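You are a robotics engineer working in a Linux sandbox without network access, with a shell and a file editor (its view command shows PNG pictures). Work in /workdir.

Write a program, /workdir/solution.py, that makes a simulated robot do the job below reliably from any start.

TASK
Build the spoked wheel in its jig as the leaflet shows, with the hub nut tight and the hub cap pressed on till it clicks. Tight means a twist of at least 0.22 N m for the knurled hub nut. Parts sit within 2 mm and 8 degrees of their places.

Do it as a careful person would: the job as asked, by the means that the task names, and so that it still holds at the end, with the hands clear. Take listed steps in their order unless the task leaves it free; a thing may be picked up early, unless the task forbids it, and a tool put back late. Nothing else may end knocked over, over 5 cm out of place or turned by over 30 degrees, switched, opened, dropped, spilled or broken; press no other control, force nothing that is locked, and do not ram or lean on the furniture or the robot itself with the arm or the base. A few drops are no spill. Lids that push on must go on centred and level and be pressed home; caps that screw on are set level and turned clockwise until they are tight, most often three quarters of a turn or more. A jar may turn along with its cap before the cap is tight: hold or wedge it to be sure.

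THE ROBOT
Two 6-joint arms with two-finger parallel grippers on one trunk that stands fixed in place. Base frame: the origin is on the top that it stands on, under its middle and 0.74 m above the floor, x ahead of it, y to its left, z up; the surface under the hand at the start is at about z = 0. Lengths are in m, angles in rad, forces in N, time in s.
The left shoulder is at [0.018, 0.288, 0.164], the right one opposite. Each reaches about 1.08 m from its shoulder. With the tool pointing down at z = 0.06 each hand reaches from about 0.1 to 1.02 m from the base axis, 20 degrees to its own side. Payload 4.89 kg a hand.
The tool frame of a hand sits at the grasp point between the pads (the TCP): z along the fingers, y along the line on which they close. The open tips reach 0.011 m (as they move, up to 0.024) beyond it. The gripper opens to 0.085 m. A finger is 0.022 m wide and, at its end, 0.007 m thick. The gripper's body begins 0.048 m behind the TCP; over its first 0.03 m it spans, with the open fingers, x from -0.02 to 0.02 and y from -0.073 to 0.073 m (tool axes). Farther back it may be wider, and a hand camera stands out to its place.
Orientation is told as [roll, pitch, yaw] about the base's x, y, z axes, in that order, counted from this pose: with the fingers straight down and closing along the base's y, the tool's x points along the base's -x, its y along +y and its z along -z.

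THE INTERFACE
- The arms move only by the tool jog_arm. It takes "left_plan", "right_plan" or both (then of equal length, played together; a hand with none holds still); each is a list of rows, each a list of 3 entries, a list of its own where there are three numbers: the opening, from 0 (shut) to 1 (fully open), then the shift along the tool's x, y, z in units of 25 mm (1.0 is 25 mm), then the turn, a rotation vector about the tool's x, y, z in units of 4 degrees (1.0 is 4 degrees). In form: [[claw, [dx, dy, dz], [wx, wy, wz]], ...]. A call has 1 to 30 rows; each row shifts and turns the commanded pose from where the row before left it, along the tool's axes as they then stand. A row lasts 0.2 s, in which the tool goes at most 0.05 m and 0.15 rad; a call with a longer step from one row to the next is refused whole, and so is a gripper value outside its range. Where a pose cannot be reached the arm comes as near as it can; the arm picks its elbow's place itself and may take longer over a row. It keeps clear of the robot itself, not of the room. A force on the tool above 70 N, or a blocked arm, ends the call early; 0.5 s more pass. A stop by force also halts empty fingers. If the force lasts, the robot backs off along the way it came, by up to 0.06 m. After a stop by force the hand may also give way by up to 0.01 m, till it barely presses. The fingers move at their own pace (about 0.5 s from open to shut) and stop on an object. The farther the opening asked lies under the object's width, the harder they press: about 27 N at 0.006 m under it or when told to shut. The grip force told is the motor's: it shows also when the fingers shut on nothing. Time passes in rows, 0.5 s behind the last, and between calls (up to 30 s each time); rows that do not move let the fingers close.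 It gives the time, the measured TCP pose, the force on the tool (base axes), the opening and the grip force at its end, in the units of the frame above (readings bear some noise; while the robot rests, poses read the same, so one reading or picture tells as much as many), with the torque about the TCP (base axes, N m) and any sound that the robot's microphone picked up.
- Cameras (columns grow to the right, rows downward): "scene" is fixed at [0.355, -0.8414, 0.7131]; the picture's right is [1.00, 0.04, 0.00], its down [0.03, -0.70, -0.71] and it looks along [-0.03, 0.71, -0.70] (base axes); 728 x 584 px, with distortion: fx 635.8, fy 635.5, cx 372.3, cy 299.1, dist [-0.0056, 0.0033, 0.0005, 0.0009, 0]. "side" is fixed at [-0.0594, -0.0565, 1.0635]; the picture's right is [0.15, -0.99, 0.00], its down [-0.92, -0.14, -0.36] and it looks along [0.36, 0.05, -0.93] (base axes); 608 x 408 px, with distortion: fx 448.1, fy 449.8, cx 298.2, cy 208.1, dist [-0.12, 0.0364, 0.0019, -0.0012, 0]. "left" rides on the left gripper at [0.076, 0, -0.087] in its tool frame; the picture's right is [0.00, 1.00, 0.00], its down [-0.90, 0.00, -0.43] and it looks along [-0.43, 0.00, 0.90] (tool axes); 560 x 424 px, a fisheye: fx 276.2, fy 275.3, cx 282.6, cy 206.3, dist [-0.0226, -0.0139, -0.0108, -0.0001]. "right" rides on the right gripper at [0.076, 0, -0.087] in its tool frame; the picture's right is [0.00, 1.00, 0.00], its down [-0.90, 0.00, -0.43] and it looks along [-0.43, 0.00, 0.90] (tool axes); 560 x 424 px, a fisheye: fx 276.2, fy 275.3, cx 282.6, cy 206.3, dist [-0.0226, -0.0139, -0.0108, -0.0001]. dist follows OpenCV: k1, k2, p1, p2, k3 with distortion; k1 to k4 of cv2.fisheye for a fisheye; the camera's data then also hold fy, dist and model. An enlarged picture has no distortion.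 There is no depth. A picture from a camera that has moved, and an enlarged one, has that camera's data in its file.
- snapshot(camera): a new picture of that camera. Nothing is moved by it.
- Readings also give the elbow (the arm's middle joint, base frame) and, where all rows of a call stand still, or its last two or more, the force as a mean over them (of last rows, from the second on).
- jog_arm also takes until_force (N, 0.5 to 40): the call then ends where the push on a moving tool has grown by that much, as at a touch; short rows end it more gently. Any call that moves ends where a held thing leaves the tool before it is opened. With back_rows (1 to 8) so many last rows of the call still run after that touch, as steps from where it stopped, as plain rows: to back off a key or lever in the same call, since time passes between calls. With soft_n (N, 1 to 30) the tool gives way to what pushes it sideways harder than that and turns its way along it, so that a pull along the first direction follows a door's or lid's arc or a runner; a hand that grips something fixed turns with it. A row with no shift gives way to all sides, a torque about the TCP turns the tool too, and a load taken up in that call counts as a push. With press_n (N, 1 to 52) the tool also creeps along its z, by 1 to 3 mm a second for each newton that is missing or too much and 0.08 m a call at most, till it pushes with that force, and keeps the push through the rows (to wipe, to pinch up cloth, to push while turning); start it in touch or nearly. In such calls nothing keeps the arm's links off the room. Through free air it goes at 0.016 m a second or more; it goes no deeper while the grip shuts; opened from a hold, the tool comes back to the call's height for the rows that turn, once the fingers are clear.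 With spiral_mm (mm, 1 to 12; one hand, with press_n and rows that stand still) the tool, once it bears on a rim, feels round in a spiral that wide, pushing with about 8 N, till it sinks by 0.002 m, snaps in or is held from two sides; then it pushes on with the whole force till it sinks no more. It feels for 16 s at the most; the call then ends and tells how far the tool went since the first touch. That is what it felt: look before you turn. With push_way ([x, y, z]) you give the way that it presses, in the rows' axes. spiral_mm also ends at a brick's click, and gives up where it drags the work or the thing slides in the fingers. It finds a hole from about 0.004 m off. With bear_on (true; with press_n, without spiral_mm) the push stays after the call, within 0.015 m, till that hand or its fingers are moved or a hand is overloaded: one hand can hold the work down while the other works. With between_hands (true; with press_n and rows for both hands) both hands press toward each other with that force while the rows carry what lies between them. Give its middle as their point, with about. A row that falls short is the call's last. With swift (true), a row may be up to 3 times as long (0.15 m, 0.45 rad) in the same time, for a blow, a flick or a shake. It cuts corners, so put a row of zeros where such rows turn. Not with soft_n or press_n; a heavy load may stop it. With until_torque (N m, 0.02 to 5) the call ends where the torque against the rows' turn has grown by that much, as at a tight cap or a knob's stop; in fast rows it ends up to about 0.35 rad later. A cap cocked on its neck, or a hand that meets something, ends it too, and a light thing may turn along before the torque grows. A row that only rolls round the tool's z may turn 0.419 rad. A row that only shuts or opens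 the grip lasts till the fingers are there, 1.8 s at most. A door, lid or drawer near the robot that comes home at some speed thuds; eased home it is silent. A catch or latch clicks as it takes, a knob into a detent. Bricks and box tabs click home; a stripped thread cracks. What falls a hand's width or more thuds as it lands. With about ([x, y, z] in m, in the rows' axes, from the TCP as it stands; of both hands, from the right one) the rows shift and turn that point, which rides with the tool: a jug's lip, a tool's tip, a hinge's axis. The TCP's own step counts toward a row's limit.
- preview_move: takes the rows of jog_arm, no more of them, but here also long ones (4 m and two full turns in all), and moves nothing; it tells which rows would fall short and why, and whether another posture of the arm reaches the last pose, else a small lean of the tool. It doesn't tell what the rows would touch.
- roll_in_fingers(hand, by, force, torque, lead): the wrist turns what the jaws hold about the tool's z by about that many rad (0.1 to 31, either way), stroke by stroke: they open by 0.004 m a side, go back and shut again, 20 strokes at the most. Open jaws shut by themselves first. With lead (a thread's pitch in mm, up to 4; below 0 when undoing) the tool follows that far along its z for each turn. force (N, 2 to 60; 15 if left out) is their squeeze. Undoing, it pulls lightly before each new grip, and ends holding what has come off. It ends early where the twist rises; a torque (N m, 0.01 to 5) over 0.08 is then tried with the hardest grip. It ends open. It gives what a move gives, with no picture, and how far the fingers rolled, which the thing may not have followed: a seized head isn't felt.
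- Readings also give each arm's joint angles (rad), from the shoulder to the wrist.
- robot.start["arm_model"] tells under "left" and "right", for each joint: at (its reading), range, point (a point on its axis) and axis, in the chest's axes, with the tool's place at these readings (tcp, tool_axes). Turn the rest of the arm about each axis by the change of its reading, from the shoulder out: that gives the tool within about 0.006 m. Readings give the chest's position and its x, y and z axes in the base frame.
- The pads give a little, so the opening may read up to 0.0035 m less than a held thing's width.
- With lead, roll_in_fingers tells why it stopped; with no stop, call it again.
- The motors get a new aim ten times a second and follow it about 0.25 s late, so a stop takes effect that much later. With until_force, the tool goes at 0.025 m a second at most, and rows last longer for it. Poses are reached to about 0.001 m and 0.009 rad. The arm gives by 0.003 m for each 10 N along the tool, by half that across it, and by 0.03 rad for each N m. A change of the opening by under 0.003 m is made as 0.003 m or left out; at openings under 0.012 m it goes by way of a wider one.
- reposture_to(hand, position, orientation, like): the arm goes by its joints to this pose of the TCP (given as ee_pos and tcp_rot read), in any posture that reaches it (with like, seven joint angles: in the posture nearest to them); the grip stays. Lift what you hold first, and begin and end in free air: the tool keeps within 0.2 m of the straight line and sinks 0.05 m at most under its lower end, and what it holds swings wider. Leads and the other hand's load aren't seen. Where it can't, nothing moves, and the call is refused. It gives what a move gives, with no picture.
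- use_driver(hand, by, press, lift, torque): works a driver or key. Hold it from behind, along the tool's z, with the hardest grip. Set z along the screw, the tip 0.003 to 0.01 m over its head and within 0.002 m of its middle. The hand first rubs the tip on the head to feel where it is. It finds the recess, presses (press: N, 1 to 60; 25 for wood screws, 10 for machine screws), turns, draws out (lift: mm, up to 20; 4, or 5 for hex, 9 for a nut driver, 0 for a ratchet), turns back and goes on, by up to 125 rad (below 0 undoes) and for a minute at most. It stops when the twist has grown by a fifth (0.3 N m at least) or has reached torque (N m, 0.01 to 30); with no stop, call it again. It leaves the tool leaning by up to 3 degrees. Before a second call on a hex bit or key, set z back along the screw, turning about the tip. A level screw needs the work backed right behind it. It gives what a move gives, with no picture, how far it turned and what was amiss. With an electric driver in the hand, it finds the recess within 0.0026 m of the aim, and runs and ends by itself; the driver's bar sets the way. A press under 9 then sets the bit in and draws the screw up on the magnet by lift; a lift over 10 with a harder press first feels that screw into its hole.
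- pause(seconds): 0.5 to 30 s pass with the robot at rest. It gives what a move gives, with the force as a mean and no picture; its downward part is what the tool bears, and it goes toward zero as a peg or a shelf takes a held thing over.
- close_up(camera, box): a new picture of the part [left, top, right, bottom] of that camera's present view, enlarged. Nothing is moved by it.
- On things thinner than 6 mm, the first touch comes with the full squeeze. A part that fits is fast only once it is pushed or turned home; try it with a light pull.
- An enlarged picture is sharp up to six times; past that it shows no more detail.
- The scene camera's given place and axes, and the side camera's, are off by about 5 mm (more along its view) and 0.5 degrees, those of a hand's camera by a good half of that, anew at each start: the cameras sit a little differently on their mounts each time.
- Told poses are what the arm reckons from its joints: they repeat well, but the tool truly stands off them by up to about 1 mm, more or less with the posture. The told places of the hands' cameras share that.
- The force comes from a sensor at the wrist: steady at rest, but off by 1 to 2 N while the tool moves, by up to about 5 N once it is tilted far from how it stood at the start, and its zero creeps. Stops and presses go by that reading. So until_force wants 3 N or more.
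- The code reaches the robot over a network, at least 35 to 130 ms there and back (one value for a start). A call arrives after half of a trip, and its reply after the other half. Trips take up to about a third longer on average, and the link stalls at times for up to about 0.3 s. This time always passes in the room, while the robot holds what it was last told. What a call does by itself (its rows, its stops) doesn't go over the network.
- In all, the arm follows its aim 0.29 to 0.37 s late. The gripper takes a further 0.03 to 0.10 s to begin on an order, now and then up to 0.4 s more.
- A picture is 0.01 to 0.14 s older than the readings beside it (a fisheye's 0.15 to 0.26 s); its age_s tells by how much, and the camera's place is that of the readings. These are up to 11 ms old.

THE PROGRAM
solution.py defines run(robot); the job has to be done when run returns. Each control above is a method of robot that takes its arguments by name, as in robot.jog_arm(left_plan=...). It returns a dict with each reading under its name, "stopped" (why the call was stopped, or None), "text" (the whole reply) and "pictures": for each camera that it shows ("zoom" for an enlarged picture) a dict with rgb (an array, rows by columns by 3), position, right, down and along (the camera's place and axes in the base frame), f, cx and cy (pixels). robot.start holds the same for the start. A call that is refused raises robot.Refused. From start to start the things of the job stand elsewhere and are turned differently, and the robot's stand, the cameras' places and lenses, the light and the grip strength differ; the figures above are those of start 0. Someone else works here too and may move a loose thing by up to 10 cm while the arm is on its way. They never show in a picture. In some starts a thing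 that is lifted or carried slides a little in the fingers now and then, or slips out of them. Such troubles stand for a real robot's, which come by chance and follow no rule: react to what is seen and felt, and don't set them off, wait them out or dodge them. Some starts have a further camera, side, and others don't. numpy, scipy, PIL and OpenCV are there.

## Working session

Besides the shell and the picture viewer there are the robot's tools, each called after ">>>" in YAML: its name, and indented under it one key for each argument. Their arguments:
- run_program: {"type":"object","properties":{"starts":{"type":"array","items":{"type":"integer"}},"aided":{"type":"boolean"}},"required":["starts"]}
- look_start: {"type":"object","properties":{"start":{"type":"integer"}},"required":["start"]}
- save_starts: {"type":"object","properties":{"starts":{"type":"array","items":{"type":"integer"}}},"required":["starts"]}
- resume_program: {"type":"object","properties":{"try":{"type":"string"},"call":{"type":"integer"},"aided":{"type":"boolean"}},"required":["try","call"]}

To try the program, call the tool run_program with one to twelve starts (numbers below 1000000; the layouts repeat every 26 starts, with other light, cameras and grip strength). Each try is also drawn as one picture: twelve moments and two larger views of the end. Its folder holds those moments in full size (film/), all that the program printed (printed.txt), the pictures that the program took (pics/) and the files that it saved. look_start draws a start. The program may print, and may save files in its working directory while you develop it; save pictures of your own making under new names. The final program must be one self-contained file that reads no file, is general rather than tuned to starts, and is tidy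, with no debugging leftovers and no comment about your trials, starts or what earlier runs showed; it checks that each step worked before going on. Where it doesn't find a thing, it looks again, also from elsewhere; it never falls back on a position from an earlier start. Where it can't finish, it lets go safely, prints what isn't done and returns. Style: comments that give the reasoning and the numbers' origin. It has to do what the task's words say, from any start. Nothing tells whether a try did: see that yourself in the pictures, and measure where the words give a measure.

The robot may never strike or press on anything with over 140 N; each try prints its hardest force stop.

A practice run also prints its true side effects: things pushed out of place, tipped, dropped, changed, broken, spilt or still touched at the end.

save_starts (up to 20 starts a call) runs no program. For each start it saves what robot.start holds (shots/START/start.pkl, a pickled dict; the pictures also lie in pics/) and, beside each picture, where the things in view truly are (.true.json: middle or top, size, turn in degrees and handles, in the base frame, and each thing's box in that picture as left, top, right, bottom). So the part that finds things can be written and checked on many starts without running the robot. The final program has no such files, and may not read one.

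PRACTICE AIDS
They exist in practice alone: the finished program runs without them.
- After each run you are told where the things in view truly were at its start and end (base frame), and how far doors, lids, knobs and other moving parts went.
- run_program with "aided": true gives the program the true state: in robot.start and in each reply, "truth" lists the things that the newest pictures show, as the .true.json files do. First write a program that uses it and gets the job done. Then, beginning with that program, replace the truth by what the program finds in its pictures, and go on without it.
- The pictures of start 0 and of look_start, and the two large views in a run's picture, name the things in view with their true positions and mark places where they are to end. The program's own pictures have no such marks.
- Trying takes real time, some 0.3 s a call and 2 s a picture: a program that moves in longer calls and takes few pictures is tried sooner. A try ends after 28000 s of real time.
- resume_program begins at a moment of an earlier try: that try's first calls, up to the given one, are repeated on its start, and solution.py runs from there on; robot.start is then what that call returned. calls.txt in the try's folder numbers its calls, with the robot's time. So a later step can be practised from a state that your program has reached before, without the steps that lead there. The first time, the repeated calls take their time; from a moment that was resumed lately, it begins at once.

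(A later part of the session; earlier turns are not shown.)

View /workdir/view/s.jpg

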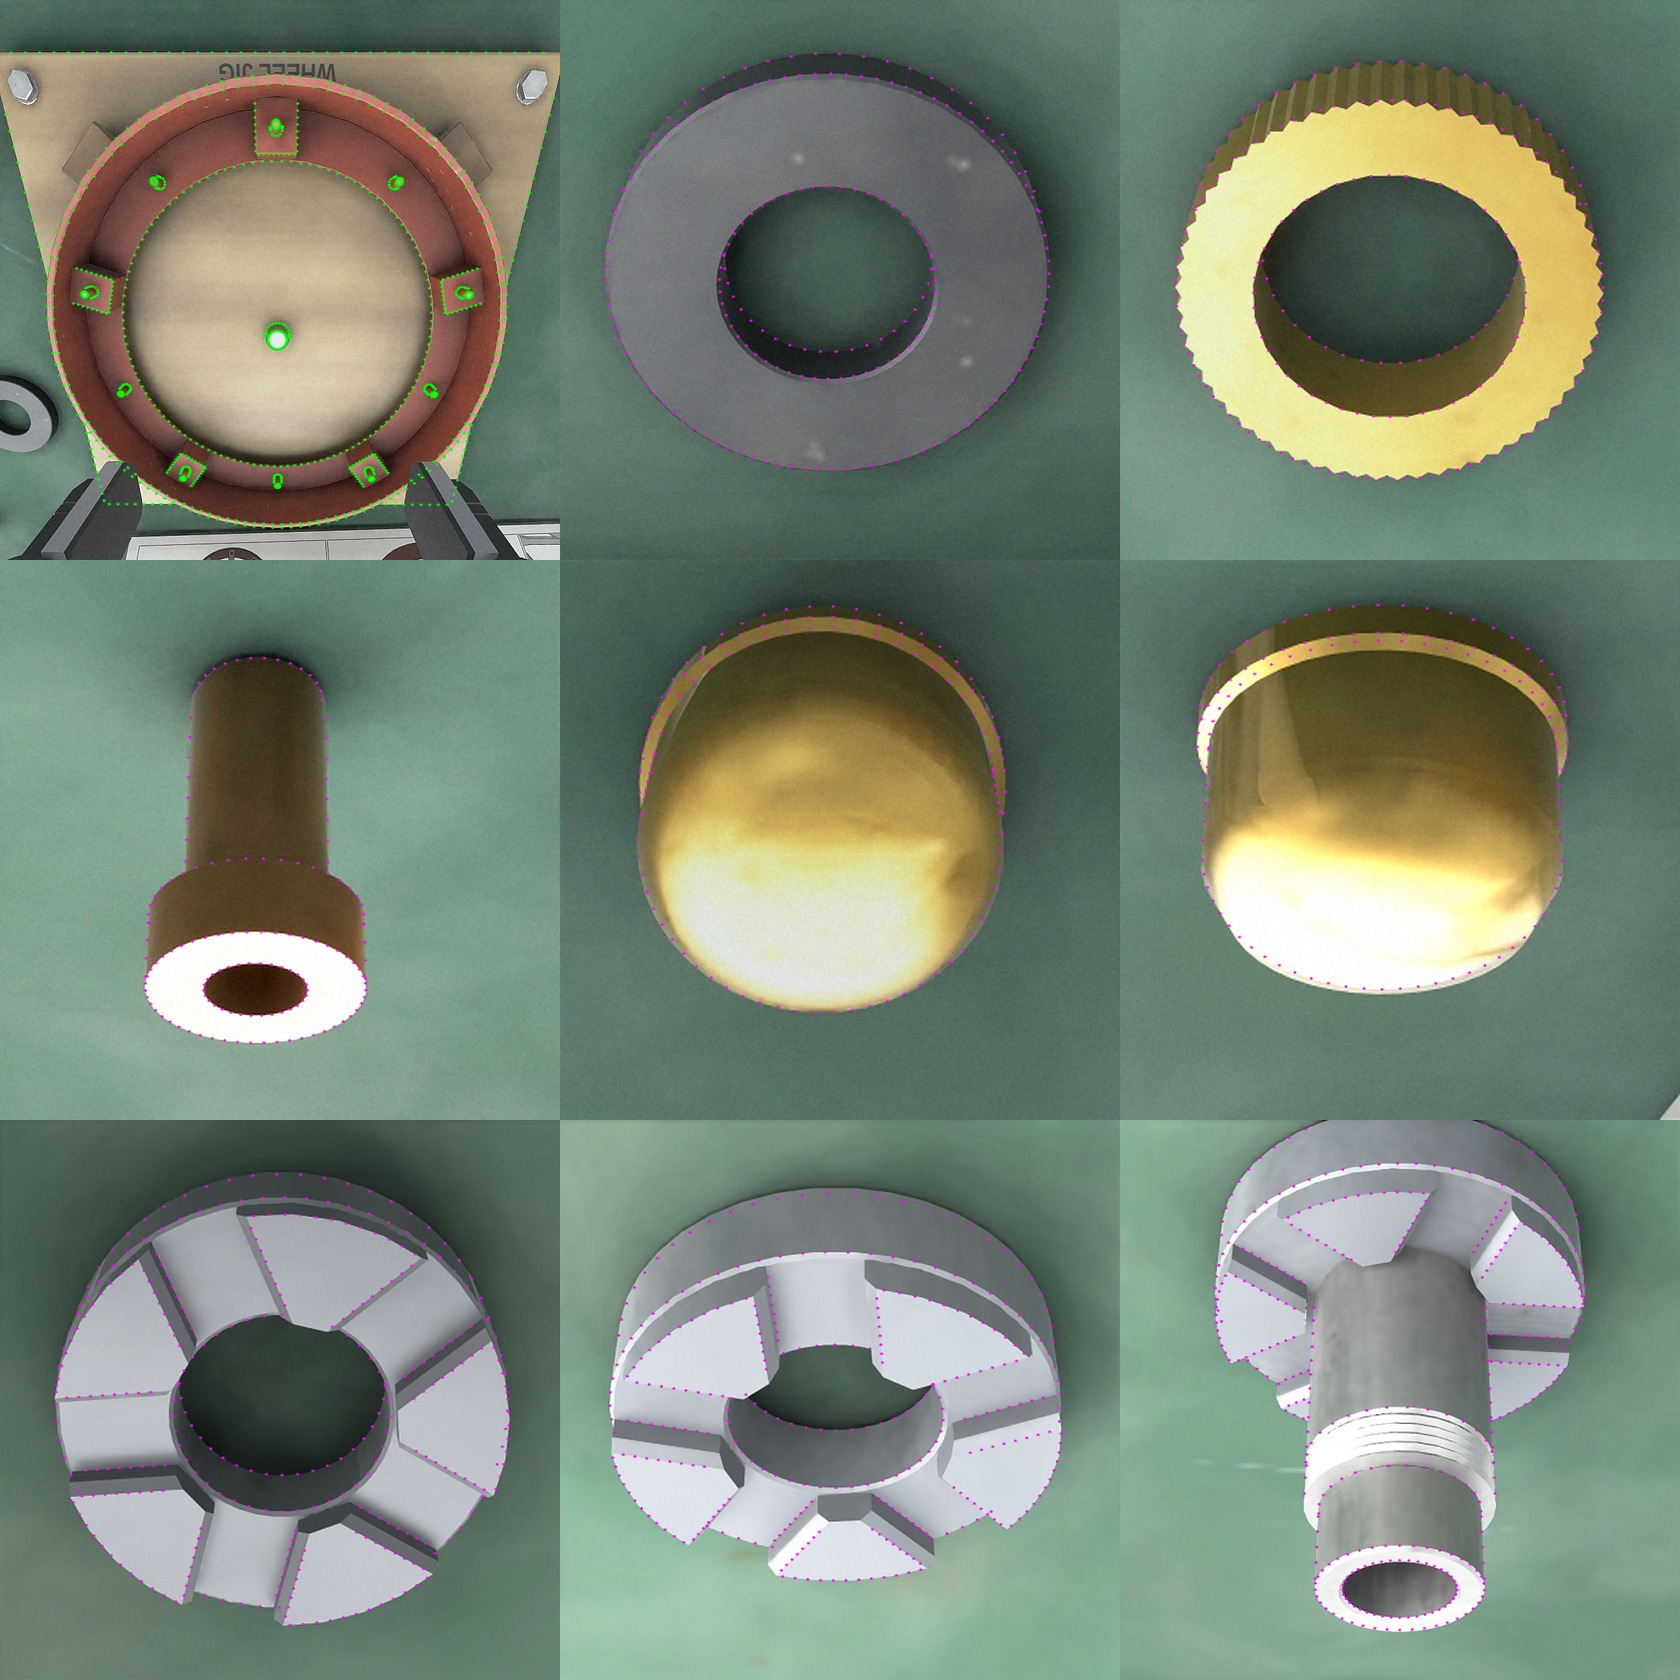

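```bash
cd /workdir && ls -la . src dev runs && cat src/10_geometry.py src/20_shape.py
```

```text
.:
total 56
drwxr-xr-x  9 agent agent  4096 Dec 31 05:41 .
drwxr-xr-x 22 root  root   4096 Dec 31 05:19 ..
drwxr-xr-x  2 agent agent  4096 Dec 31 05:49 dev
drwxr-xr-x  2 agent agent  4096 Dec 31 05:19 pics
drwxr-xr-x  9 agent agent  4096 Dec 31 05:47 runs
drwxr-xr-x 43 agent agent  4096 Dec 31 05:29 shots
-rw-r--r--  1 agent agent 18359 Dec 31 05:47 solution.py
drwxr-xr-x  2 agent agent  4096 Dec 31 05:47 src
drwxr-xr-x  3 agent agent  4096 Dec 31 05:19 start0
drwxr-xr-x  2 agent agent  4096 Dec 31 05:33 view

dev:
total 44
drwxr-xr-x 2 agent agent 4096 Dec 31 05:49 .
drwxr-xr-x 9 agent agent 4096 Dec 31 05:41 ..
-rw-r--r-- 1 agent agent  916 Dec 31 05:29 lsshots.py
-rw-r--r-- 1 agent agent 3737 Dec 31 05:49 m2.py
-rw-r--r-- 1 agent agent  617 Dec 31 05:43 m_jig.py
-rw-r--r-- 1 agent agent 3156 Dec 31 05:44 m_parts.py
-rw-r--r-- 1 agent agent 3707 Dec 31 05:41 measure.py
-rw-r--r-- 1 agent agent 1181 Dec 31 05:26 mosaic.py
-rw-r--r-- 1 agent agent  879 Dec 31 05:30 sheet.py
-rw-r--r-- 1 agent agent 1003 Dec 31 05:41 tri.py
-rw-r--r-- 1 agent agent 3776 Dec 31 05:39 x0.py

runs:
total 36
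drwxr-xr-x 9 agent agent 4096 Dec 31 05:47 .
drwxr-xr-x 9 agent agent 4096 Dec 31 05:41 ..
drwxr-xr-x 4 agent agent 4096 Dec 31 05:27 003_start5
drwxr-xr-x 3 agent agent 4096 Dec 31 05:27 004_start24
drwxr-xr-x 4 agent agent 4096 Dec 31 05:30 006_start5
drwxr-xr-x 4 agent agent 4096 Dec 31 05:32 007_start5
drwxr-xr-x 4 agent agent 4096 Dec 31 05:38 008_start5
drwxr-xr-x 4 agent agent 4096 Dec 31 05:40 009_start5
drwxr-xr-x 4 agent agent 4096 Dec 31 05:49 010_start6

src:
total 32
drwxr-xr-x 2 agent agent 4096 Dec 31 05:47 .
drwxr-xr-x 9 agent agent 4096 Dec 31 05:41 ..
-rw-r--r-- 1 agent agent 1287 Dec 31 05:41 10_geometry.py
-rw-r--r-- 1 agent agent 4383 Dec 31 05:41 20_shape.py
-rw-r--r-- 1 agent agent 4946 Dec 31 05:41 30_view.py
-rw-r--r-- 1 agent agent 3841 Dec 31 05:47 40_kinematics.py
import cv2
import numpy as np
from scipy.spatial.transform import Rotation

MM = 0.001
UP = np.array([0.0, 0.0, 1.0])


# --------------------------------------------------------------------------
# Poses are 4 x 4 matrices; lengths are in metres unless a name says mm.
# --------------------------------------------------------------------------

def pose(p=(0, 0, 0), R=np.eye(3)):
    T = np.eye(4)
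    T[:3, :3], T[:3, 3] = R, p
    return T


def turn(x=0.0, y=0.0, z=0.0):
    return pose(R=cv2.Rodrigues(np.array([x, y, z], float))[0])


def shift(x=0.0, y=0.0, z=0.0):
    return pose((x, y, z))


def nudge(v):
    """The pose of a shift v[:3] and a rotation vector v[3:]."""
    return shift(*v[:3]) @ turn(*v[3:6])


def inv(T):
    return pose(-T[:3, :3].T @ T[:3, 3], T[:3, :3].T)


def apply(T, points):
    return np.asarray(points, float) @ T[:3, :3].T + T[:3, 3]


def rotvec(T):
    return Rotation.from_matrix(T[:3, :3]).as_rotvec()


def yaw_of(T):
    return np.arctan2(T[1, 0], T[0, 0])


def tilt_of(T):
    return np.arccos(np.clip(T[2, 2], -1, 1))


def wrap(angle, period=2 * np.pi):
    return (angle + period / 2) % period - period / 2


def norm(v):
    return np.linalg.norm(v, axis=-1)


def unit(v):
    return v / np.maximum(norm(v), 1e-12)[..., None]


# --------------------------------------------------------------------------
# Wire models
# --------------------------------------------------------------------------

class Shape:
    """A thing's edges, to be matched with pictures, and its solids, which hide edges.

    The builders take millimetres; z is the thing's own axis, z = 0 its foot.
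    """

    def __init__(self):
        # One row per edge sample: point, direction, and the normal of the face
        # that has to look at the camera for the edge to show (or zero).
        self.edges = np.zeros((0, 3, 3))
        self.tubes, self.boxes, self.limbs, self.domes = [], [], [], []

    def _add(self, points, directions, facing=(0, 0, 0)):
        rows = np.stack(np.broadcast_arrays(points * MM, unit(directions), facing), axis=1)
        self.edges = np.concatenate([self.edges, rows])

    def line(self, a, b, n, spin=0.0, facing=(0, 0, 0)):
        a, b, facing = apply(turn(z=spin), [a, b, facing])
        self._add(a + (np.arange(n)[:, None] + 0.5) / n * (b - a), b - a, facing)

    def circle(self, r, z, n, at=(0, 0), arc=(0, 2 * np.pi)):
        a = arc[0] + (np.arange(n) + 0.5) / n * (arc[1] - arc[0])
        c, s = np.cos(a), np.sin(a)
        self._add(np.c_[at[0] + r * c, at[1] + r * s, z + 0 * a], np.c_[-s, c, 0 * a])

    def tube(self, inner, outer, z0, z1, at=(0, 0), outline=0):
        """A round solid; `outline` samples on either side follow its silhouette."""
        self.tubes.append(np.array([*at, inner, outer, z0, z1]) * MM)
        for k in range(outline):
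            self.limbs.append(np.array([*at, z0 + (k + 0.5) / outline * (z1 - z0), outer]) * MM)

    def box(self, low, high, spin=0.0):
        self.boxes.append((np.array(low) * MM, np.array(high) * MM, turn(z=-spin)))

    def dome(self, r, z, rise):
        self.domes.append(np.array([r, z, rise]) * MM)

    def seen_from(self, eye):
        """Points and directions of all edges and silhouettes, and which of them face the eye."""
        points, directions, facing = self.edges.transpose(1, 0, 2)
        rows = [(points, directions, ((eye - points) * facing).sum(1) >= 0)]
        if self.limbs:
            limbs = np.array(self.limbs)
            towards = eye[:2] - limbs[:, :2]
            half = np.arccos(np.minimum(limbs[:, 3] / np.maximum(norm(towards), 1e-9), 1))
            for side in (-1, 1):
                a = np.arctan2(towards[:, 1], towards[:, 0]) + side * half
                rows.append((limbs[:, :3] + limbs[:, 3:] * np.c_[np.cos(a), np.sin(a), 0 * a],
                             np.tile(UP, (len(a), 1)), half > 0.3))
        for r, z, rise in self.domes:
            # Stretched to a unit ball, a dome's silhouette is a circle.
            size = np.array([r, r, rise])
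            e = (eye - z * UP) / size
            u = unit(np.cross(e, [1e-6, 0, 1]))
            v = unit(np.cross(u, e))
            a = np.linspace(0, 2 * np.pi, 60, endpoint=False)[:, None]
            ring = e / (e @ e) + np.sqrt(max(1 - 1 / (e @ e), 0)) * (u * np.cos(a) + v * np.sin(a))
            rows.append((ring * size + z * UP, unit((v * np.cos(a) - u * np.sin(a)) * size), ring[:, 2] > 0))
        return [np.concatenate(column) for column in zip(*rows)]

    def hides(self, points, eye, grow=-0.15 * MM):
        """Which of the points lie behind a solid, made thicker by `grow`, as the eye sees it."""
        ray = eye - points
        ray = np.where(np.abs(ray) < 1e-9, 1e-9, ray)
        hidden = np.zeros(len(points), bool)
        for x, y, inner, outer, z0, z1 in self.tubes:
            ta, tb = (z0 - grow - points[:, 2]) / ray[:, 2], (z1 + grow - points[:, 2]) / ray[:, 2]
            t0, t1 = np.maximum(np.minimum(ta, tb), 0), np.minimum(np.maximum(ta, tb), 1)
            p, d = points[:, :2] - (x, y), ray[:, :2]
            nearest = np.minimum(np.maximum(-(p * d).sum(1) / (d * d).sum(1), t0), t1)
            near, first, last = (norm(p + t[:, None] * d) for t in (nearest, t0, t1))
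            hidden |= (t1 > t0) & (near < outer + grow) & (np.maximum(first, last) > inner - grow)
        for low, high, back in self.boxes:
            p, d = apply(back, points), apply(back, ray) + 1e-12
            ta, tb = (low - grow - p) / d, (high + grow - p) / d
            hidden |= np.maximum(np.minimum(ta, tb).max(1), 0) < np.minimum(np.maximum(ta, tb).min(1), 1)
        return hidden
```

```bash
cd /workdir && cat src/30_view.py src/40_kinematics.py; cat /tmp/arm0.py
```

```text
# --------------------------------------------------------------------------
# Pictures, and fitting wire models to them
# --------------------------------------------------------------------------

class View:
    """A picture of a hand camera. `told` is the camera's pose as the robot reckons it."""

    def __init__(self, picture, mount_error=np.eye(4), hand=()):
        self.rgb = np.ascontiguousarray(picture["rgb"])
        self.told = pose(picture["position"], Rotation.from_matrix(
            np.c_[picture["right"], picture["down"], picture["along"]]).as_matrix())
        self.camera = self.told @ mount_error
        self.focal = np.array([picture["f"], picture.get("fy", picture["f"])])
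        self.centre = np.array([picture["cx"], picture["cy"]])
        self.fisheye = np.array(picture["dist"]) if picture.get("model") == "fisheye" else None
        self.hand = list(hand)      # (shape, pose) of what rides in front of the lens
        self._gradient = None

    def _bend(self, angle):
        return angle * np.polyval(np.r_[self.fisheye[::-1], 1], angle ** 2)

    def pixels(self, local):
        """Where points given in the camera's own axes fall in the picture."""
        if self.fisheye is None:
            return local[..., :2] / np.maximum(local[..., 2:], 1e-4) * self.focal + self.centre
        r = np.maximum(norm(local[..., :2]), 1e-9)
        bent = self._bend(np.minimum(np.arctan2(r, local[..., 2]), 1.3))
        return local[..., :2] * (bent / r)[..., None] * self.focal + self.centre

    def project(self, points):
        return self.pixels(apply(inv(self.camera), points))

    def on_plane(self, pixels, z):
        """The points at height z that these pixels show."""
        xy = (np.asarray(pixels, float) - self.centre) / self.focal
        if self.fisheye is not None:
            table = np.linspace(0, 1.3, 300)
            xy = unit(xy) * np.tan(np.interp(norm(xy), self._bend(table), table))[..., None]
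        ray = np.concatenate([xy, np.ones_like(xy[..., :1])], axis=-1) @ self.camera[:3, :3].T
        return self.camera[:3, 3] + ray * (z - self.camera[2, 3]) / np.minimum(ray[..., 2:], -1e-3)

    def shows(self, pixels, margin=3):
        inside = ((pixels > margin) & (pixels < np.array(self.rgb.shape[1::-1]) - 1 - margin)).all(-1)
        if self.fisheye is not None:    # the lens's image circle ends 1.0 rad from its axis
            inside &= norm((pixels - self.centre) / self.focal) < 0.97
        return inside

    def gradient(self):
        if self._gradient is None:
            smooth = cv2.GaussianBlur(self.rgb.astype(np.float32), (0, 0), 0.9)
            self._gradient = [cv2.Scharr(smooth, -1, dx, 1 - dx, scale=1 / 32) for dx in (1, 0)]
        return self._gradient

    def outline(self, shape, place, others=()):
        """The edge samples of a shape that this picture should show: points, pixels, normals."""
        eye = self.camera[:3, 3]
        local_eye = apply(inv(place), eye)
        points, directions, keep = shape.seen_from(local_eye)
        keep = keep & ~shape.hides(points, local_eye)
        for other, where in (*others, *self.hand):
            back = inv(where)
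            keep &= ~other.hides(apply(back @ place, points), apply(back, eye))
        to_camera = inv(self.camera) @ place
        local = apply(to_camera, points)
        pixels = self.pixels(local)
        along = unit(self.pixels(apply(to_camera, points + 0.1 * MM * directions)) - pixels)
        keep &= self.shows(pixels) & (local[:, 2] > 0.01)
        self.kept = keep
        return points[keep], pixels[keep], along[keep][:, ::-1] * (1, -1)

    def find_edges(self, pixels, normals, reach):
        """For each sample, the offset along its normal of the likeliest edge within `reach` pixels.

        Also gives the edge's strength (0: none) and whether the picture gets lighter across it.
        """
        steps = np.arange(-int(reach) - 2, int(reach) + 3)
        probes = (pixels[:, None] + steps[:, None] * normals[:, None]).astype(np.float32)
        gx, gy = (cv2.remap(g, probes, None, cv2.INTER_LINEAR) for g in self.gradient())
        nx, ny = normals.T[:, :, None, None]
        across = gx * nx + gy * ny
        size = norm(across)
        before, here, after = size[:, :-2], size[:, 1:-1], size[:, 2:]
        # An edge is a peak above the grain (about 1 grey level a pixel) within 27 degrees of the model's way.
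        peak = (here >= before) & (here > after) & (here > 1.2) & (here > 2 * norm(gy * nx - gx * ny)[:, 1:-1])
        merit = peak * np.sqrt(np.minimum(here, 25)) * np.exp(-(steps[1:-1] / (reach + 1)) ** 2)
        best = np.arange(len(pixels)), merit.argmax(1)
        curve = np.minimum(before[best] - 2 * here[best] + after[best], -1e-6)
        offset = steps[1:-1][best[1]] + np.clip((before[best] - after[best]) / (2 * curve), -0.5, 0.5)
        return offset, here[best] * peak[best], np.sign(across[:, 1:-1][best].sum(-1))


# --------------------------------------------------------------------------
# The arms' geometry, as robot.start["arm_model"] gives it. The left arm is
# the right one's mirror image. Of the seven readings the third is no joint.
# --------------------------------------------------------------------------

SIDES = ("left", "right")
MIRROR = {"right": np.eye(4), "left": np.diag([1.0, -1.0, 1.0, 1.0])}
SHOULDER = np.array([0.06, -0.42, 0.164])
UPPER_ARM, FOREARM, WRIST_ASIDE, WRIST_AHEAD, WRIST_TO_TCP = 0.425, 0.392, 0.134, 0.1, 0.242
FINGERS_DOWN = turn(y=np.pi)
CAMERA_MOUNT = shift(0.0763, 0, -0.0868) @ turn(y=-0.4454) @ turn(z=np.pi / 2)
WIDE_OPEN = 0.085


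def tool_at(side, joints):
    base, upper, elbow, wrist, lean, roll = joints
    pitch = upper + elbow - wrist
    centre = (UPPER_ARM * np.sin(upper) + FOREARM * np.sin(upper + elbow) + WRIST_AHEAD * np.cos(pitch),
              WRIST_ASIDE,
              UPPER_ARM * np.cos(upper) + FOREARM * np.cos(upper + elbow) - WRIST_AHEAD * np.sin(pitch))
    tool = (shift(*SHOULDER) @ turn(z=base) @ shift(*centre) @ turn(y=pitch) @ turn(x=np.pi / 2 - lean)
            @ turn(z=-roll) @ FINGERS_DOWN @ shift(z=WRIST_TO_TCP))
    return MIRROR[side] @ tool @ MIRROR[side]


def joints_for(side, tool):
    """The elbow-up posture for a tool pose, or None where it is out of comfortable reach."""
    tool = MIRROR[side] @ tool @ MIRROR[side]
    centre = tool[:3, 3] - WRIST_TO_TCP * tool[:3, 2] - SHOULDER
    out = norm(centre[:2])
    if out < 0.26:      # nearer than this, the hand meets its own shoulder
        return None
    base = np.arctan2(centre[1], centre[0]) - np.arcsin(WRIST_ASIDE / out)
    M = turn(z=-base) @ tool @ FINGERS_DOWN
    pitch, lean, roll = np.arctan2(M[0, 2], M[2, 2]), np.arccos(-M[1, 2]), np.arctan2(-M[1, 0], M[1, 1])
    ahead = np.sqrt(out ** 2 - WRIST_ASIDE ** 2) - WRIST_AHEAD * np.cos(pitch)
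    above = centre[2] + WRIST_AHEAD * np.sin(pitch)
    bend = (ahead ** 2 + above ** 2 - UPPER_ARM ** 2 - FOREARM ** 2) / (2 * UPPER_ARM * FOREARM)
    if not np.cos(2.8) < bend < np.cos(0.3) or abs(lean - np.pi / 2) > 1.2:
        return None
    elbow = np.arccos(bend)
    upper = np.arctan2(ahead, above) - np.arctan2(FOREARM * np.sin(elbow), UPPER_ARM + FOREARM * bend)
    return np.array([base, upper, elbow, upper + elbow - pitch, lean, roll])


def tip_reach(opening):
    """How far the fingertips stand beyond the TCP: the links swing forward as they close.

    Measured by touching the table with these openings.
    """
    return np.interp(opening / MM, [10, 20, 30, 42, 57, 70, 85], [24.3, 24.2, 23.5, 22.2, 19.5, 16.1, 11.0]) * MM


def fingers_down(x, y, z, yaw=0.0, pitch=0.0):
    return shift(x, y, z) @ turn(z=yaw) @ turn(y=pitch) @ FINGERS_DOWN


def straight(start, end, step=0.04, turn_step=0.13):
    """Poses from start (left out) to end, within a row's limits of 0.05 m and 0.15 rad."""
    way, spin = end[:3, 3] - start[:3, 3], rotvec(inv(start) @ end)
    n = int(np.ceil(max(norm(way) / step, norm(spin) / turn_step, 1e-6)))
    return [shift(*way * k / n) @ start @ turn(*spin * k / n) for k in range(1, n + 1)]


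def swept(side, start, end):
    """Like straight(), but the wrist rolls the way round that keeps it off its stop. None if out of reach."""
    first, last = joints_for(side, start), joints_for(side, end)
    if first is None or last is None:
        return None
    sense = 1 if side == "right" else -1
    a, b = start @ turn(z=-sense * first[5]), end @ turn(z=-sense * last[5])
    way, spin = b[:3, 3] - a[:3, 3], rotvec(inv(a) @ b)
    roll = sense * (last[5] - first[5])
    n = int(np.ceil(max(norm(way) / 0.04, norm(spin + roll * UP) / 0.13, 1e-6)))
    return [shift(*way * k / n) @ a @ turn(*spin * k / n) @ turn(z=sense * first[5] + roll * k / n)
            for k in range(1, n + 1)]


import pickle
np.set_printoptions(precision=4,suppress=True,linewidth=200)
LOG=[]
class Arm:
    def __init__(s,robot,side,st): s.robot=robot; s.side=side; s.st=st; s.claw=WIDE_OPEN; s.lens=View(robot.start['pictures'][side])
    @property
    def tool(s): return pose(s.st[s.side+'_ee_pos'],Rotation.from_euler('xyz',s.st[s.side+'_tcp_rot']).as_matrix())@FINGERS_DOWN
    @property
    def joints(s): return np.delete(s.st[s.side+'_joint angles'],2)
    def follow(s,poses,**kw):
        rows=[]
        for a,b in zip([s.tool]+poses,poses):
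            d=inv(a)@b; rows.append([s.claw/WIDE_OPEN,(d[:3,3]/0.025).tolist(),(np.degrees(rotvec(d))/4).tolist()])
        for i in range(0,len(rows),30):
            r=s.robot.jog_arm(**{s.side+'_plan':rows[i:i+30]},**kw); s.st.update(r)
            if r['stopped']: print('STOP',r['stopped'])
        e=inv(poses[-1])@s.tool
        if norm(e[:3,3])>0.003: print('ERR',e[:3,3],r['text'][-300:])
    def go(s,T): s.follow(swept(s.side,s.tool,T)+[T])
    def byj(s,q):
        q0=s.joints; n=int(np.ceil(abs(q-q0).max()/0.06)); s.follow([tool_at(s.side,q0+(q-q0)*k/n) for k in range(1,n+1)]); print(s.joints,s.st['t'])
    def zoom(s,c,rad,tag):
        s.lens.camera=s.tool@CAMERA_MOUNT; u=s.lens.project(c); h=276*rad/norm(c-s.lens.camera[:3,3])
        box=np.clip(np.r_[u-h,u+h],0,[560,424,560,424]).astype(int).tolist()
        p=s.robot.close_up(camera=s.side,box=box)['pictures']['zoom']; LOG.append(dict(tag=tag,hand=s.side,pic=p,tool=s.tool,op=s.st[s.side+'_opening']))
    def snap(s,tag,cam=None):
        cam=cam or s.side
        p=s.robot.snapshot(camera=cam)['pictures'][cam]; LOG.append(dict(tag=tag,hand=s.side,pic=p,tool=s.tool,op=s.st[s.side+'_opening']))
    def look(s,c,rad,tag,yaw=0,pitch=0,dist=0.07,off=0):
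        c=np.array(c); s.go(fingers_down(*c,yaw,pitch)@shift(-off,0,-dist)); s.zoom(c,rad,tag)
PARK=np.array([1.48,0,0.35,0.35,np.pi/2,0])
```

```bash
cd /workdir && cat dev/m2.py; cat dev/measure.py; cat dev/sheet.py
```

```text
exec(open('dev/measure.py').read().replace(",nv),1]",",nv),0.03]")); exec(open('src/40_kinematics.py').read())
exec('def slots'+open('dev/m_parts.py').read().split('def slots')[1].split('I=[]')[0])
def V(L,tag):
    out=[]
    for e in L:
        if e['tag']==tag:
            v=View(e['pic']); T=v.told@inv(CAMERA_MOUNT); T[:3,3]=e['tool'][:3,3] if 'tool' in e else e['pose'][0]; v.told=T@CAMERA_MOUNT; out.append(v)
    return out
d0=dict(rim=109.79,rimin=106.75,zrim=58.6,ledge=86.71,zledge=26.7,pr=95.98,zlow=35.62,zhigh=52.12,tip=1.52,pinr=2.46,zblock=43.47,bin_=87,bw=8.84,ctip=5.5,zc=26.06,cr=6.97,bx=129.3,by=129.3,zb=15)
def pads(x,yi,yo,z0,z1):
    s=Shape()
    for sg in(-1,1):
        for y in(yi,yo): s.line((x,sg*y,z0),(x,sg*y,z1-3),20)
        for z in(z0,z1): s.line((x,sg*yi,z),(x,sg*yo,z),8)
    return s
kw=dict(fixmount=True,per=(.3e-3,.5e-3))
def dopads(v,m):
    v.told=CAMERA_MOUNT; measure([v],pads,dict(x=11,yi=44.1,yo=49.2,z0=-26,z1=8.5),np.eye(4),free=(1,),mount=m,fixmount=True,per=(1e-6,1e-6),fixed=('x',),reaches=(8,5,3,2,2))
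L=log('010'); I=[]
d,P,m,per,i=measure(V(L,'jig'),jig,d0,shift(.3009,-.0354),reaches=(12,9,6,5,4,3,3,2,2,1.5),fixed=list(d0))
d,P,m,per,i=measure(V(L,'jig'),jig,d0,P,reaches=(3,2,2,1.5),mount=m); I+=i[:1]; print(abs(per).max(0))
for v in V(L,'pads')[:2]: dopads(v,m)
def washer(ro,ri,h,rf):
    s=Shape(); s.tube(ri,ro,0,h); s.circle(rf,0,60); s.circle(ri,0,40); s.circle(ro,h,97); s.circle(ri,h,50); return s
def bush(rs,rf,ri,zf,h,r0):
    s=Shape(); s.tube(0,rs,1.5,zf,outline=10); s.tube(ri,rf,zf,h,outline=4); s.circle(r0,0,30); s.circle(rf,zf,40); s.circle(rf,h,50); s.circle(ri,h,30); return s
def cap(rl,zl,r,zd,rise):
    s=Shape(); s.tube(0,rl,0,zl); s.circle(rl,0,50); s.circle(rl,zl,50); s.circle(r,zl,50); s.tube(0,r,zl,zd,outline=6); s.dome(r,zd,rise); return s
I+=measure(V(L,'cover'),washer,dict(ro=28,ri=14,h=9,rf=28),shift(.366,-.218),free=(0,1,2),mount=m,**kw)[4][1:2]
I+=measure(V(L,'nut'),washer,dict(ro=20.7,ri=13.3,h=11,rf=20.7),shift(.408,-.426),free=(0,1,2),mount=m,**kw)[4][1:2]
I+=measure(V(L,'bush'),bush,dict(rs=7,rf=10.5,ri=5,zf=28,h=36,r0=6.8),shift(.464,-.27),free=(0,1,2),mount=m,**kw)[4][1:2]
I+=measure(V(L,'cap'),cap,dict(rl=16,zl=2,r=14.5,zd=15,rise=8),shift(.489,-.208),free=(0,1,2),mount=m,**kw)[4][:2]
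L=log('008')
d,P,m,per,i=measure(V(L,'jigq'),jig,d0,shift(.2563,-.0347),reaches=(8,5,3,2,2,1.5),mount=pickle.load(open('/tmp/mount5.pkl','rb')))
dopads(V(L,'fingers')[0],m)
def slots2(s,ro,rt,ri,w,wf,zf,zt):
    s.circle(ro,0,60); s.circle(ro,zf-.5,70)
    for k in range(5):
        a=k*2*np.pi/5; b=np.arcsin(w/rt)
        s.circle(rt,zt,12,arc=(a+b,a+2*np.pi/5-b)); s.box((19,-6,zf),(26.5,6,zt),a+np.pi/5); s.box((23.5,-9.5,zf),(25.5,9.5,zt),a+np.pi/5); s.box((14.5,-2.5,zf),(19,2.5,zt),a+np.pi/5)
        for sg in(-1,1):
            s.line((ri+1,sg*w,zt),(rt-1.5,sg*w,zt),8,a); s.line((ri+1,sg*wf,zf),(rt-1.5,sg*wf,zf),8,a,(0,-sg,0))
def ring(ro,rt,w,wf,zf,zt,ri):
    s=Shape(); s.circle(ri,0,40); s.circle(ri,zf-.5,40); s.tube(ri,ro,0,zf-.5); slots2(s,ro,rt,ri,w,wf,zf,zt); return s
def hub(ro,rt,w,wf,zf,zt,rb,zth,zth1,rn,ri,top):
    s=Shape(); s.tube(0,ro,0,zf-.5); slots2(s,ro,rt,rb,w,wf,zf,zt); s.tube(0,rb,zf,zth1-1,outline=14); s.circle(rb,zth,30);s.circle(rn,zth1,30); s.tube(ri,rn,zth1,top,outline=5); s.circle(rn,top,40); s.circle(ri,top,40); return s
I+=measure(V(L,'ring'),ring,dict(ro=28,rt=27.5,w=6.7,wf=5.6,zf=12,zt=16.5,ri=13.6),shift(.366,.214)@turn(z=np.radians(-14)),free=(0,1,2,5),mount=m,**kw)[4][:2]
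I+=measure(V(L,'hub')[:3],hub,dict(ro=28,rt=27.5,w=6.7,wf=5.6,zf=12,zt=16.5,rb=13,zth=42,zth1=50,rn=11,ri=7.5,top=61.5),shift(.3285,.3823)@turn(z=np.radians(176)),free=(0,1,2,5),mount=m,**kw)[4][1:2]
sheet(I)
import sys,glob,pickle
for f in ('10_geometry','20_shape','30_view'): exec(open(f'/workdir/src/{f}.py').read())
from scipy.optimize import least_squares
np.set_printoptions(precision=3,suppress=True,linewidth=200)
def log(n): return pickle.load(open(glob.glob(f'/workdir/runs/{n}*/log.pkl')[0],'rb'))
def measure(views,build,dims,place,free=(0,1,5),reaches=(14,10,7,5,3,2,2,1.5),mount=None,fixmount=False,per=(0.5e-3,1e-3),fixed=()):
    names=[k for k in dims if k not in fixed]; nd=len(names); nv=len(views)
    x=np.r_[[dims[k] for k in names],np.zeros(6),np.zeros(6) if mount is None else mount*1e3,np.zeros(6*nv),0]
    x0=x.copy()
    sig=np.r_[np.full(nd,20.),[30 if i in free else 1e-3 for i in range(6)],np.full(6,1e-3 if fixmount else 5.),np.tile(np.r_[[per[0]*1e3]*3,[per[1]*1e3]*3],nv),1]
    def un(x):
        d=dict(dims); d.update(zip(names,x[:nd])); 
        return d,place@nudge(x[nd:nd+6]*1e-3),[v.told@nudge(x[nd+6:nd+12]*1e-3)@nudge(x[nd+12+6*i:nd+18+6*i]*1e-3) for i,v in enumerate(views)]
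    for reach in reaches:
        d,P,C=un(x); sh=build(**d); M=[]
        for v,c in zip(views,C):
            v.camera=c; pts,px,n=v.outline(sh,P); off,st,sg=v.find_edges(px,n,reach); ok=st>0
            M.append((np.flatnonzero(v.kept)[ok],(px+off[:,None]*n)[ok],n[ok],np.minimum(st[ok],6)/6,sg[ok]))
        def res(x):
            d,P,C=un(x); sh=build(**d); r=[]
            for v,c,(idx,uv,n,w,sg) in zip(views,C,M):
                pts=sh.seen_from(apply(inv(P),c[:3,3]))[0][idx]
                r.append(((v.pixels(apply(inv(c)@P,pts))-uv)*n).sum(1)-x[-1]*sg)
            return np.concatenate(r)
        r0=res(x); J=np.stack([(res(x+np.eye(len(x))[i]*0.01)-r0)/0.01 for i in range(len(x))],1); w0=np.concatenate([m[3] for m in M]); dx=np.zeros(len(x))
        for it in range(8):
            r=r0+J@dx; w=w0/(1+(r/(reach/(1+it*.5)))**2)**2/1.0
            dx=np.linalg.solve(J.T@(J*w[:,None])+np.diag(1/sig**2),-J.T@(w*r0)-(x-x0)/sig**2)
        x+=dx
    d,P,C=un(x); print({k:round(float(v),2) for k,v in d.items()}); print('place',P[:3,3]*1e3,np.degrees(yaw_of(P)),'mount',x[nd+6:nd+12],'bloom',x[-1],'mad',np.median(abs(r)))
    sh=build(**d); I=[]
    for v,c in zip(views,C):
        v.camera=c; pts,px,n=v.outline(sh,P); im=np.zeros((560,560,3),np.uint8); im[:v.rgb.shape[0],:v.rgb.shape[1]]=v.rgb[:,:,::-1]
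        for p in px: cv2.circle(im,tuple(np.round(p*16).astype(int).tolist()),12,(255,0,255) if 'rim' not in d else (0,255,0),-1,cv2.LINE_AA,4)
        I.append(im)
    return d,P,x[nd+6:nd+12]*1e-3,x[nd+12:-1].reshape(-1,6),I
def sheet(I,cols=3,name='s'):
    I=list(I)
    while len(I)%cols: I.append(np.zeros_like(I[0]))
    cv2.imwrite(f'/workdir/view/{name}.jpg',np.vstack([np.hstack(I[i:i+cols]) for i in range(0,len(I),cols)]),[1,92])
def jig(rim,rimin,zrim,ledge,zledge,pr,zlow,zhigh,tip,pinr,zblock,bin_,bw,ctip,zc,cr,bx,by,zb):
    s=Shape(); s.circle(rim,zrim,120); s.circle(rimin,zrim,120); s.circle(ledge,zledge,120)
    s.tube(rimin,rim,zb,zrim); s.tube(ledge,rimin,zledge-3,zledge); s.circle(ctip,zc,30); s.tube(0,cr,zb,zc-2,outline=4); s.circle(cr,zb,24); s.tube(0,ctip,zb,zc)
    for k in range(10):
        a=k*np.pi/5; at=(pr*np.cos(a),pr*np.sin(a)); top,foot=(zhigh,zblock) if k%2 else (zlow,zledge)
        s.circle(tip,top,12,at); s.tube(0,pinr,foot,top-2.5,at,outline=3); s.circle(pinr,foot,12,at); s.tube(0,tip,foot,top,at)
        if k%2:
            s.box((bin_,-bw,zledge),(rimin,bw,zblock),a); s.line((bin_,-bw,zblock),(bin_,bw,zblock),8,a)
            for y in(-bw,bw): s.line((bin_,y,zblock),(rimin-1,y,zblock),8,a)
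    for sg in(-1,1):
        s.line((sg*bx,-by,zb),(sg*bx,by,zb),40); s.line((-bx,sg*by,zb),(bx,sg*by,zb),40)
    return s
import sys,pickle,cv2,numpy as np,glob,re
run=sorted(glob.glob('/workdir/runs/*'))[-1] if sys.argv[1]=='-' else glob.glob('/workdir/runs/'+sys.argv[1]+'*')[0]
L=pickle.load(open(run+'/log.pkl','rb'))
pat=sys.argv[2]; cols=int(sys.argv[3]) if len(sys.argv)>3 else 3; S=int(sys.argv[4]) if len(sys.argv)>4 else 560
I=[]
for i,e in enumerate(L):
    if re.fullmatch(pat,e['tag']) or str(i) in pat.split(','):
        im=e['pic']['rgb'][:,:,::-1]; k=S/max(im.shape[:2]); im=cv2.resize(im,None,fx=k,fy=k,interpolation=cv2.INTER_AREA if k<1 else cv2.INTER_CUBIC)
        t=np.zeros((S,S,3),np.uint8); t[:im.shape[0],:im.shape[1]]=im[:S,:S]
        cv2.putText(t,f"{i} {e['tag']}",(4,18),0,0.6,(0,255,255),1); I.append(t)
while len(I)%cols: I.append(np.zeros((S,S,3),np.uint8))
cv2.imwrite('/workdir/view/s.jpg',np.vstack([np.hstack(I[i:i+cols]) for i in range(0,len(I),cols)]),[1,92])
```

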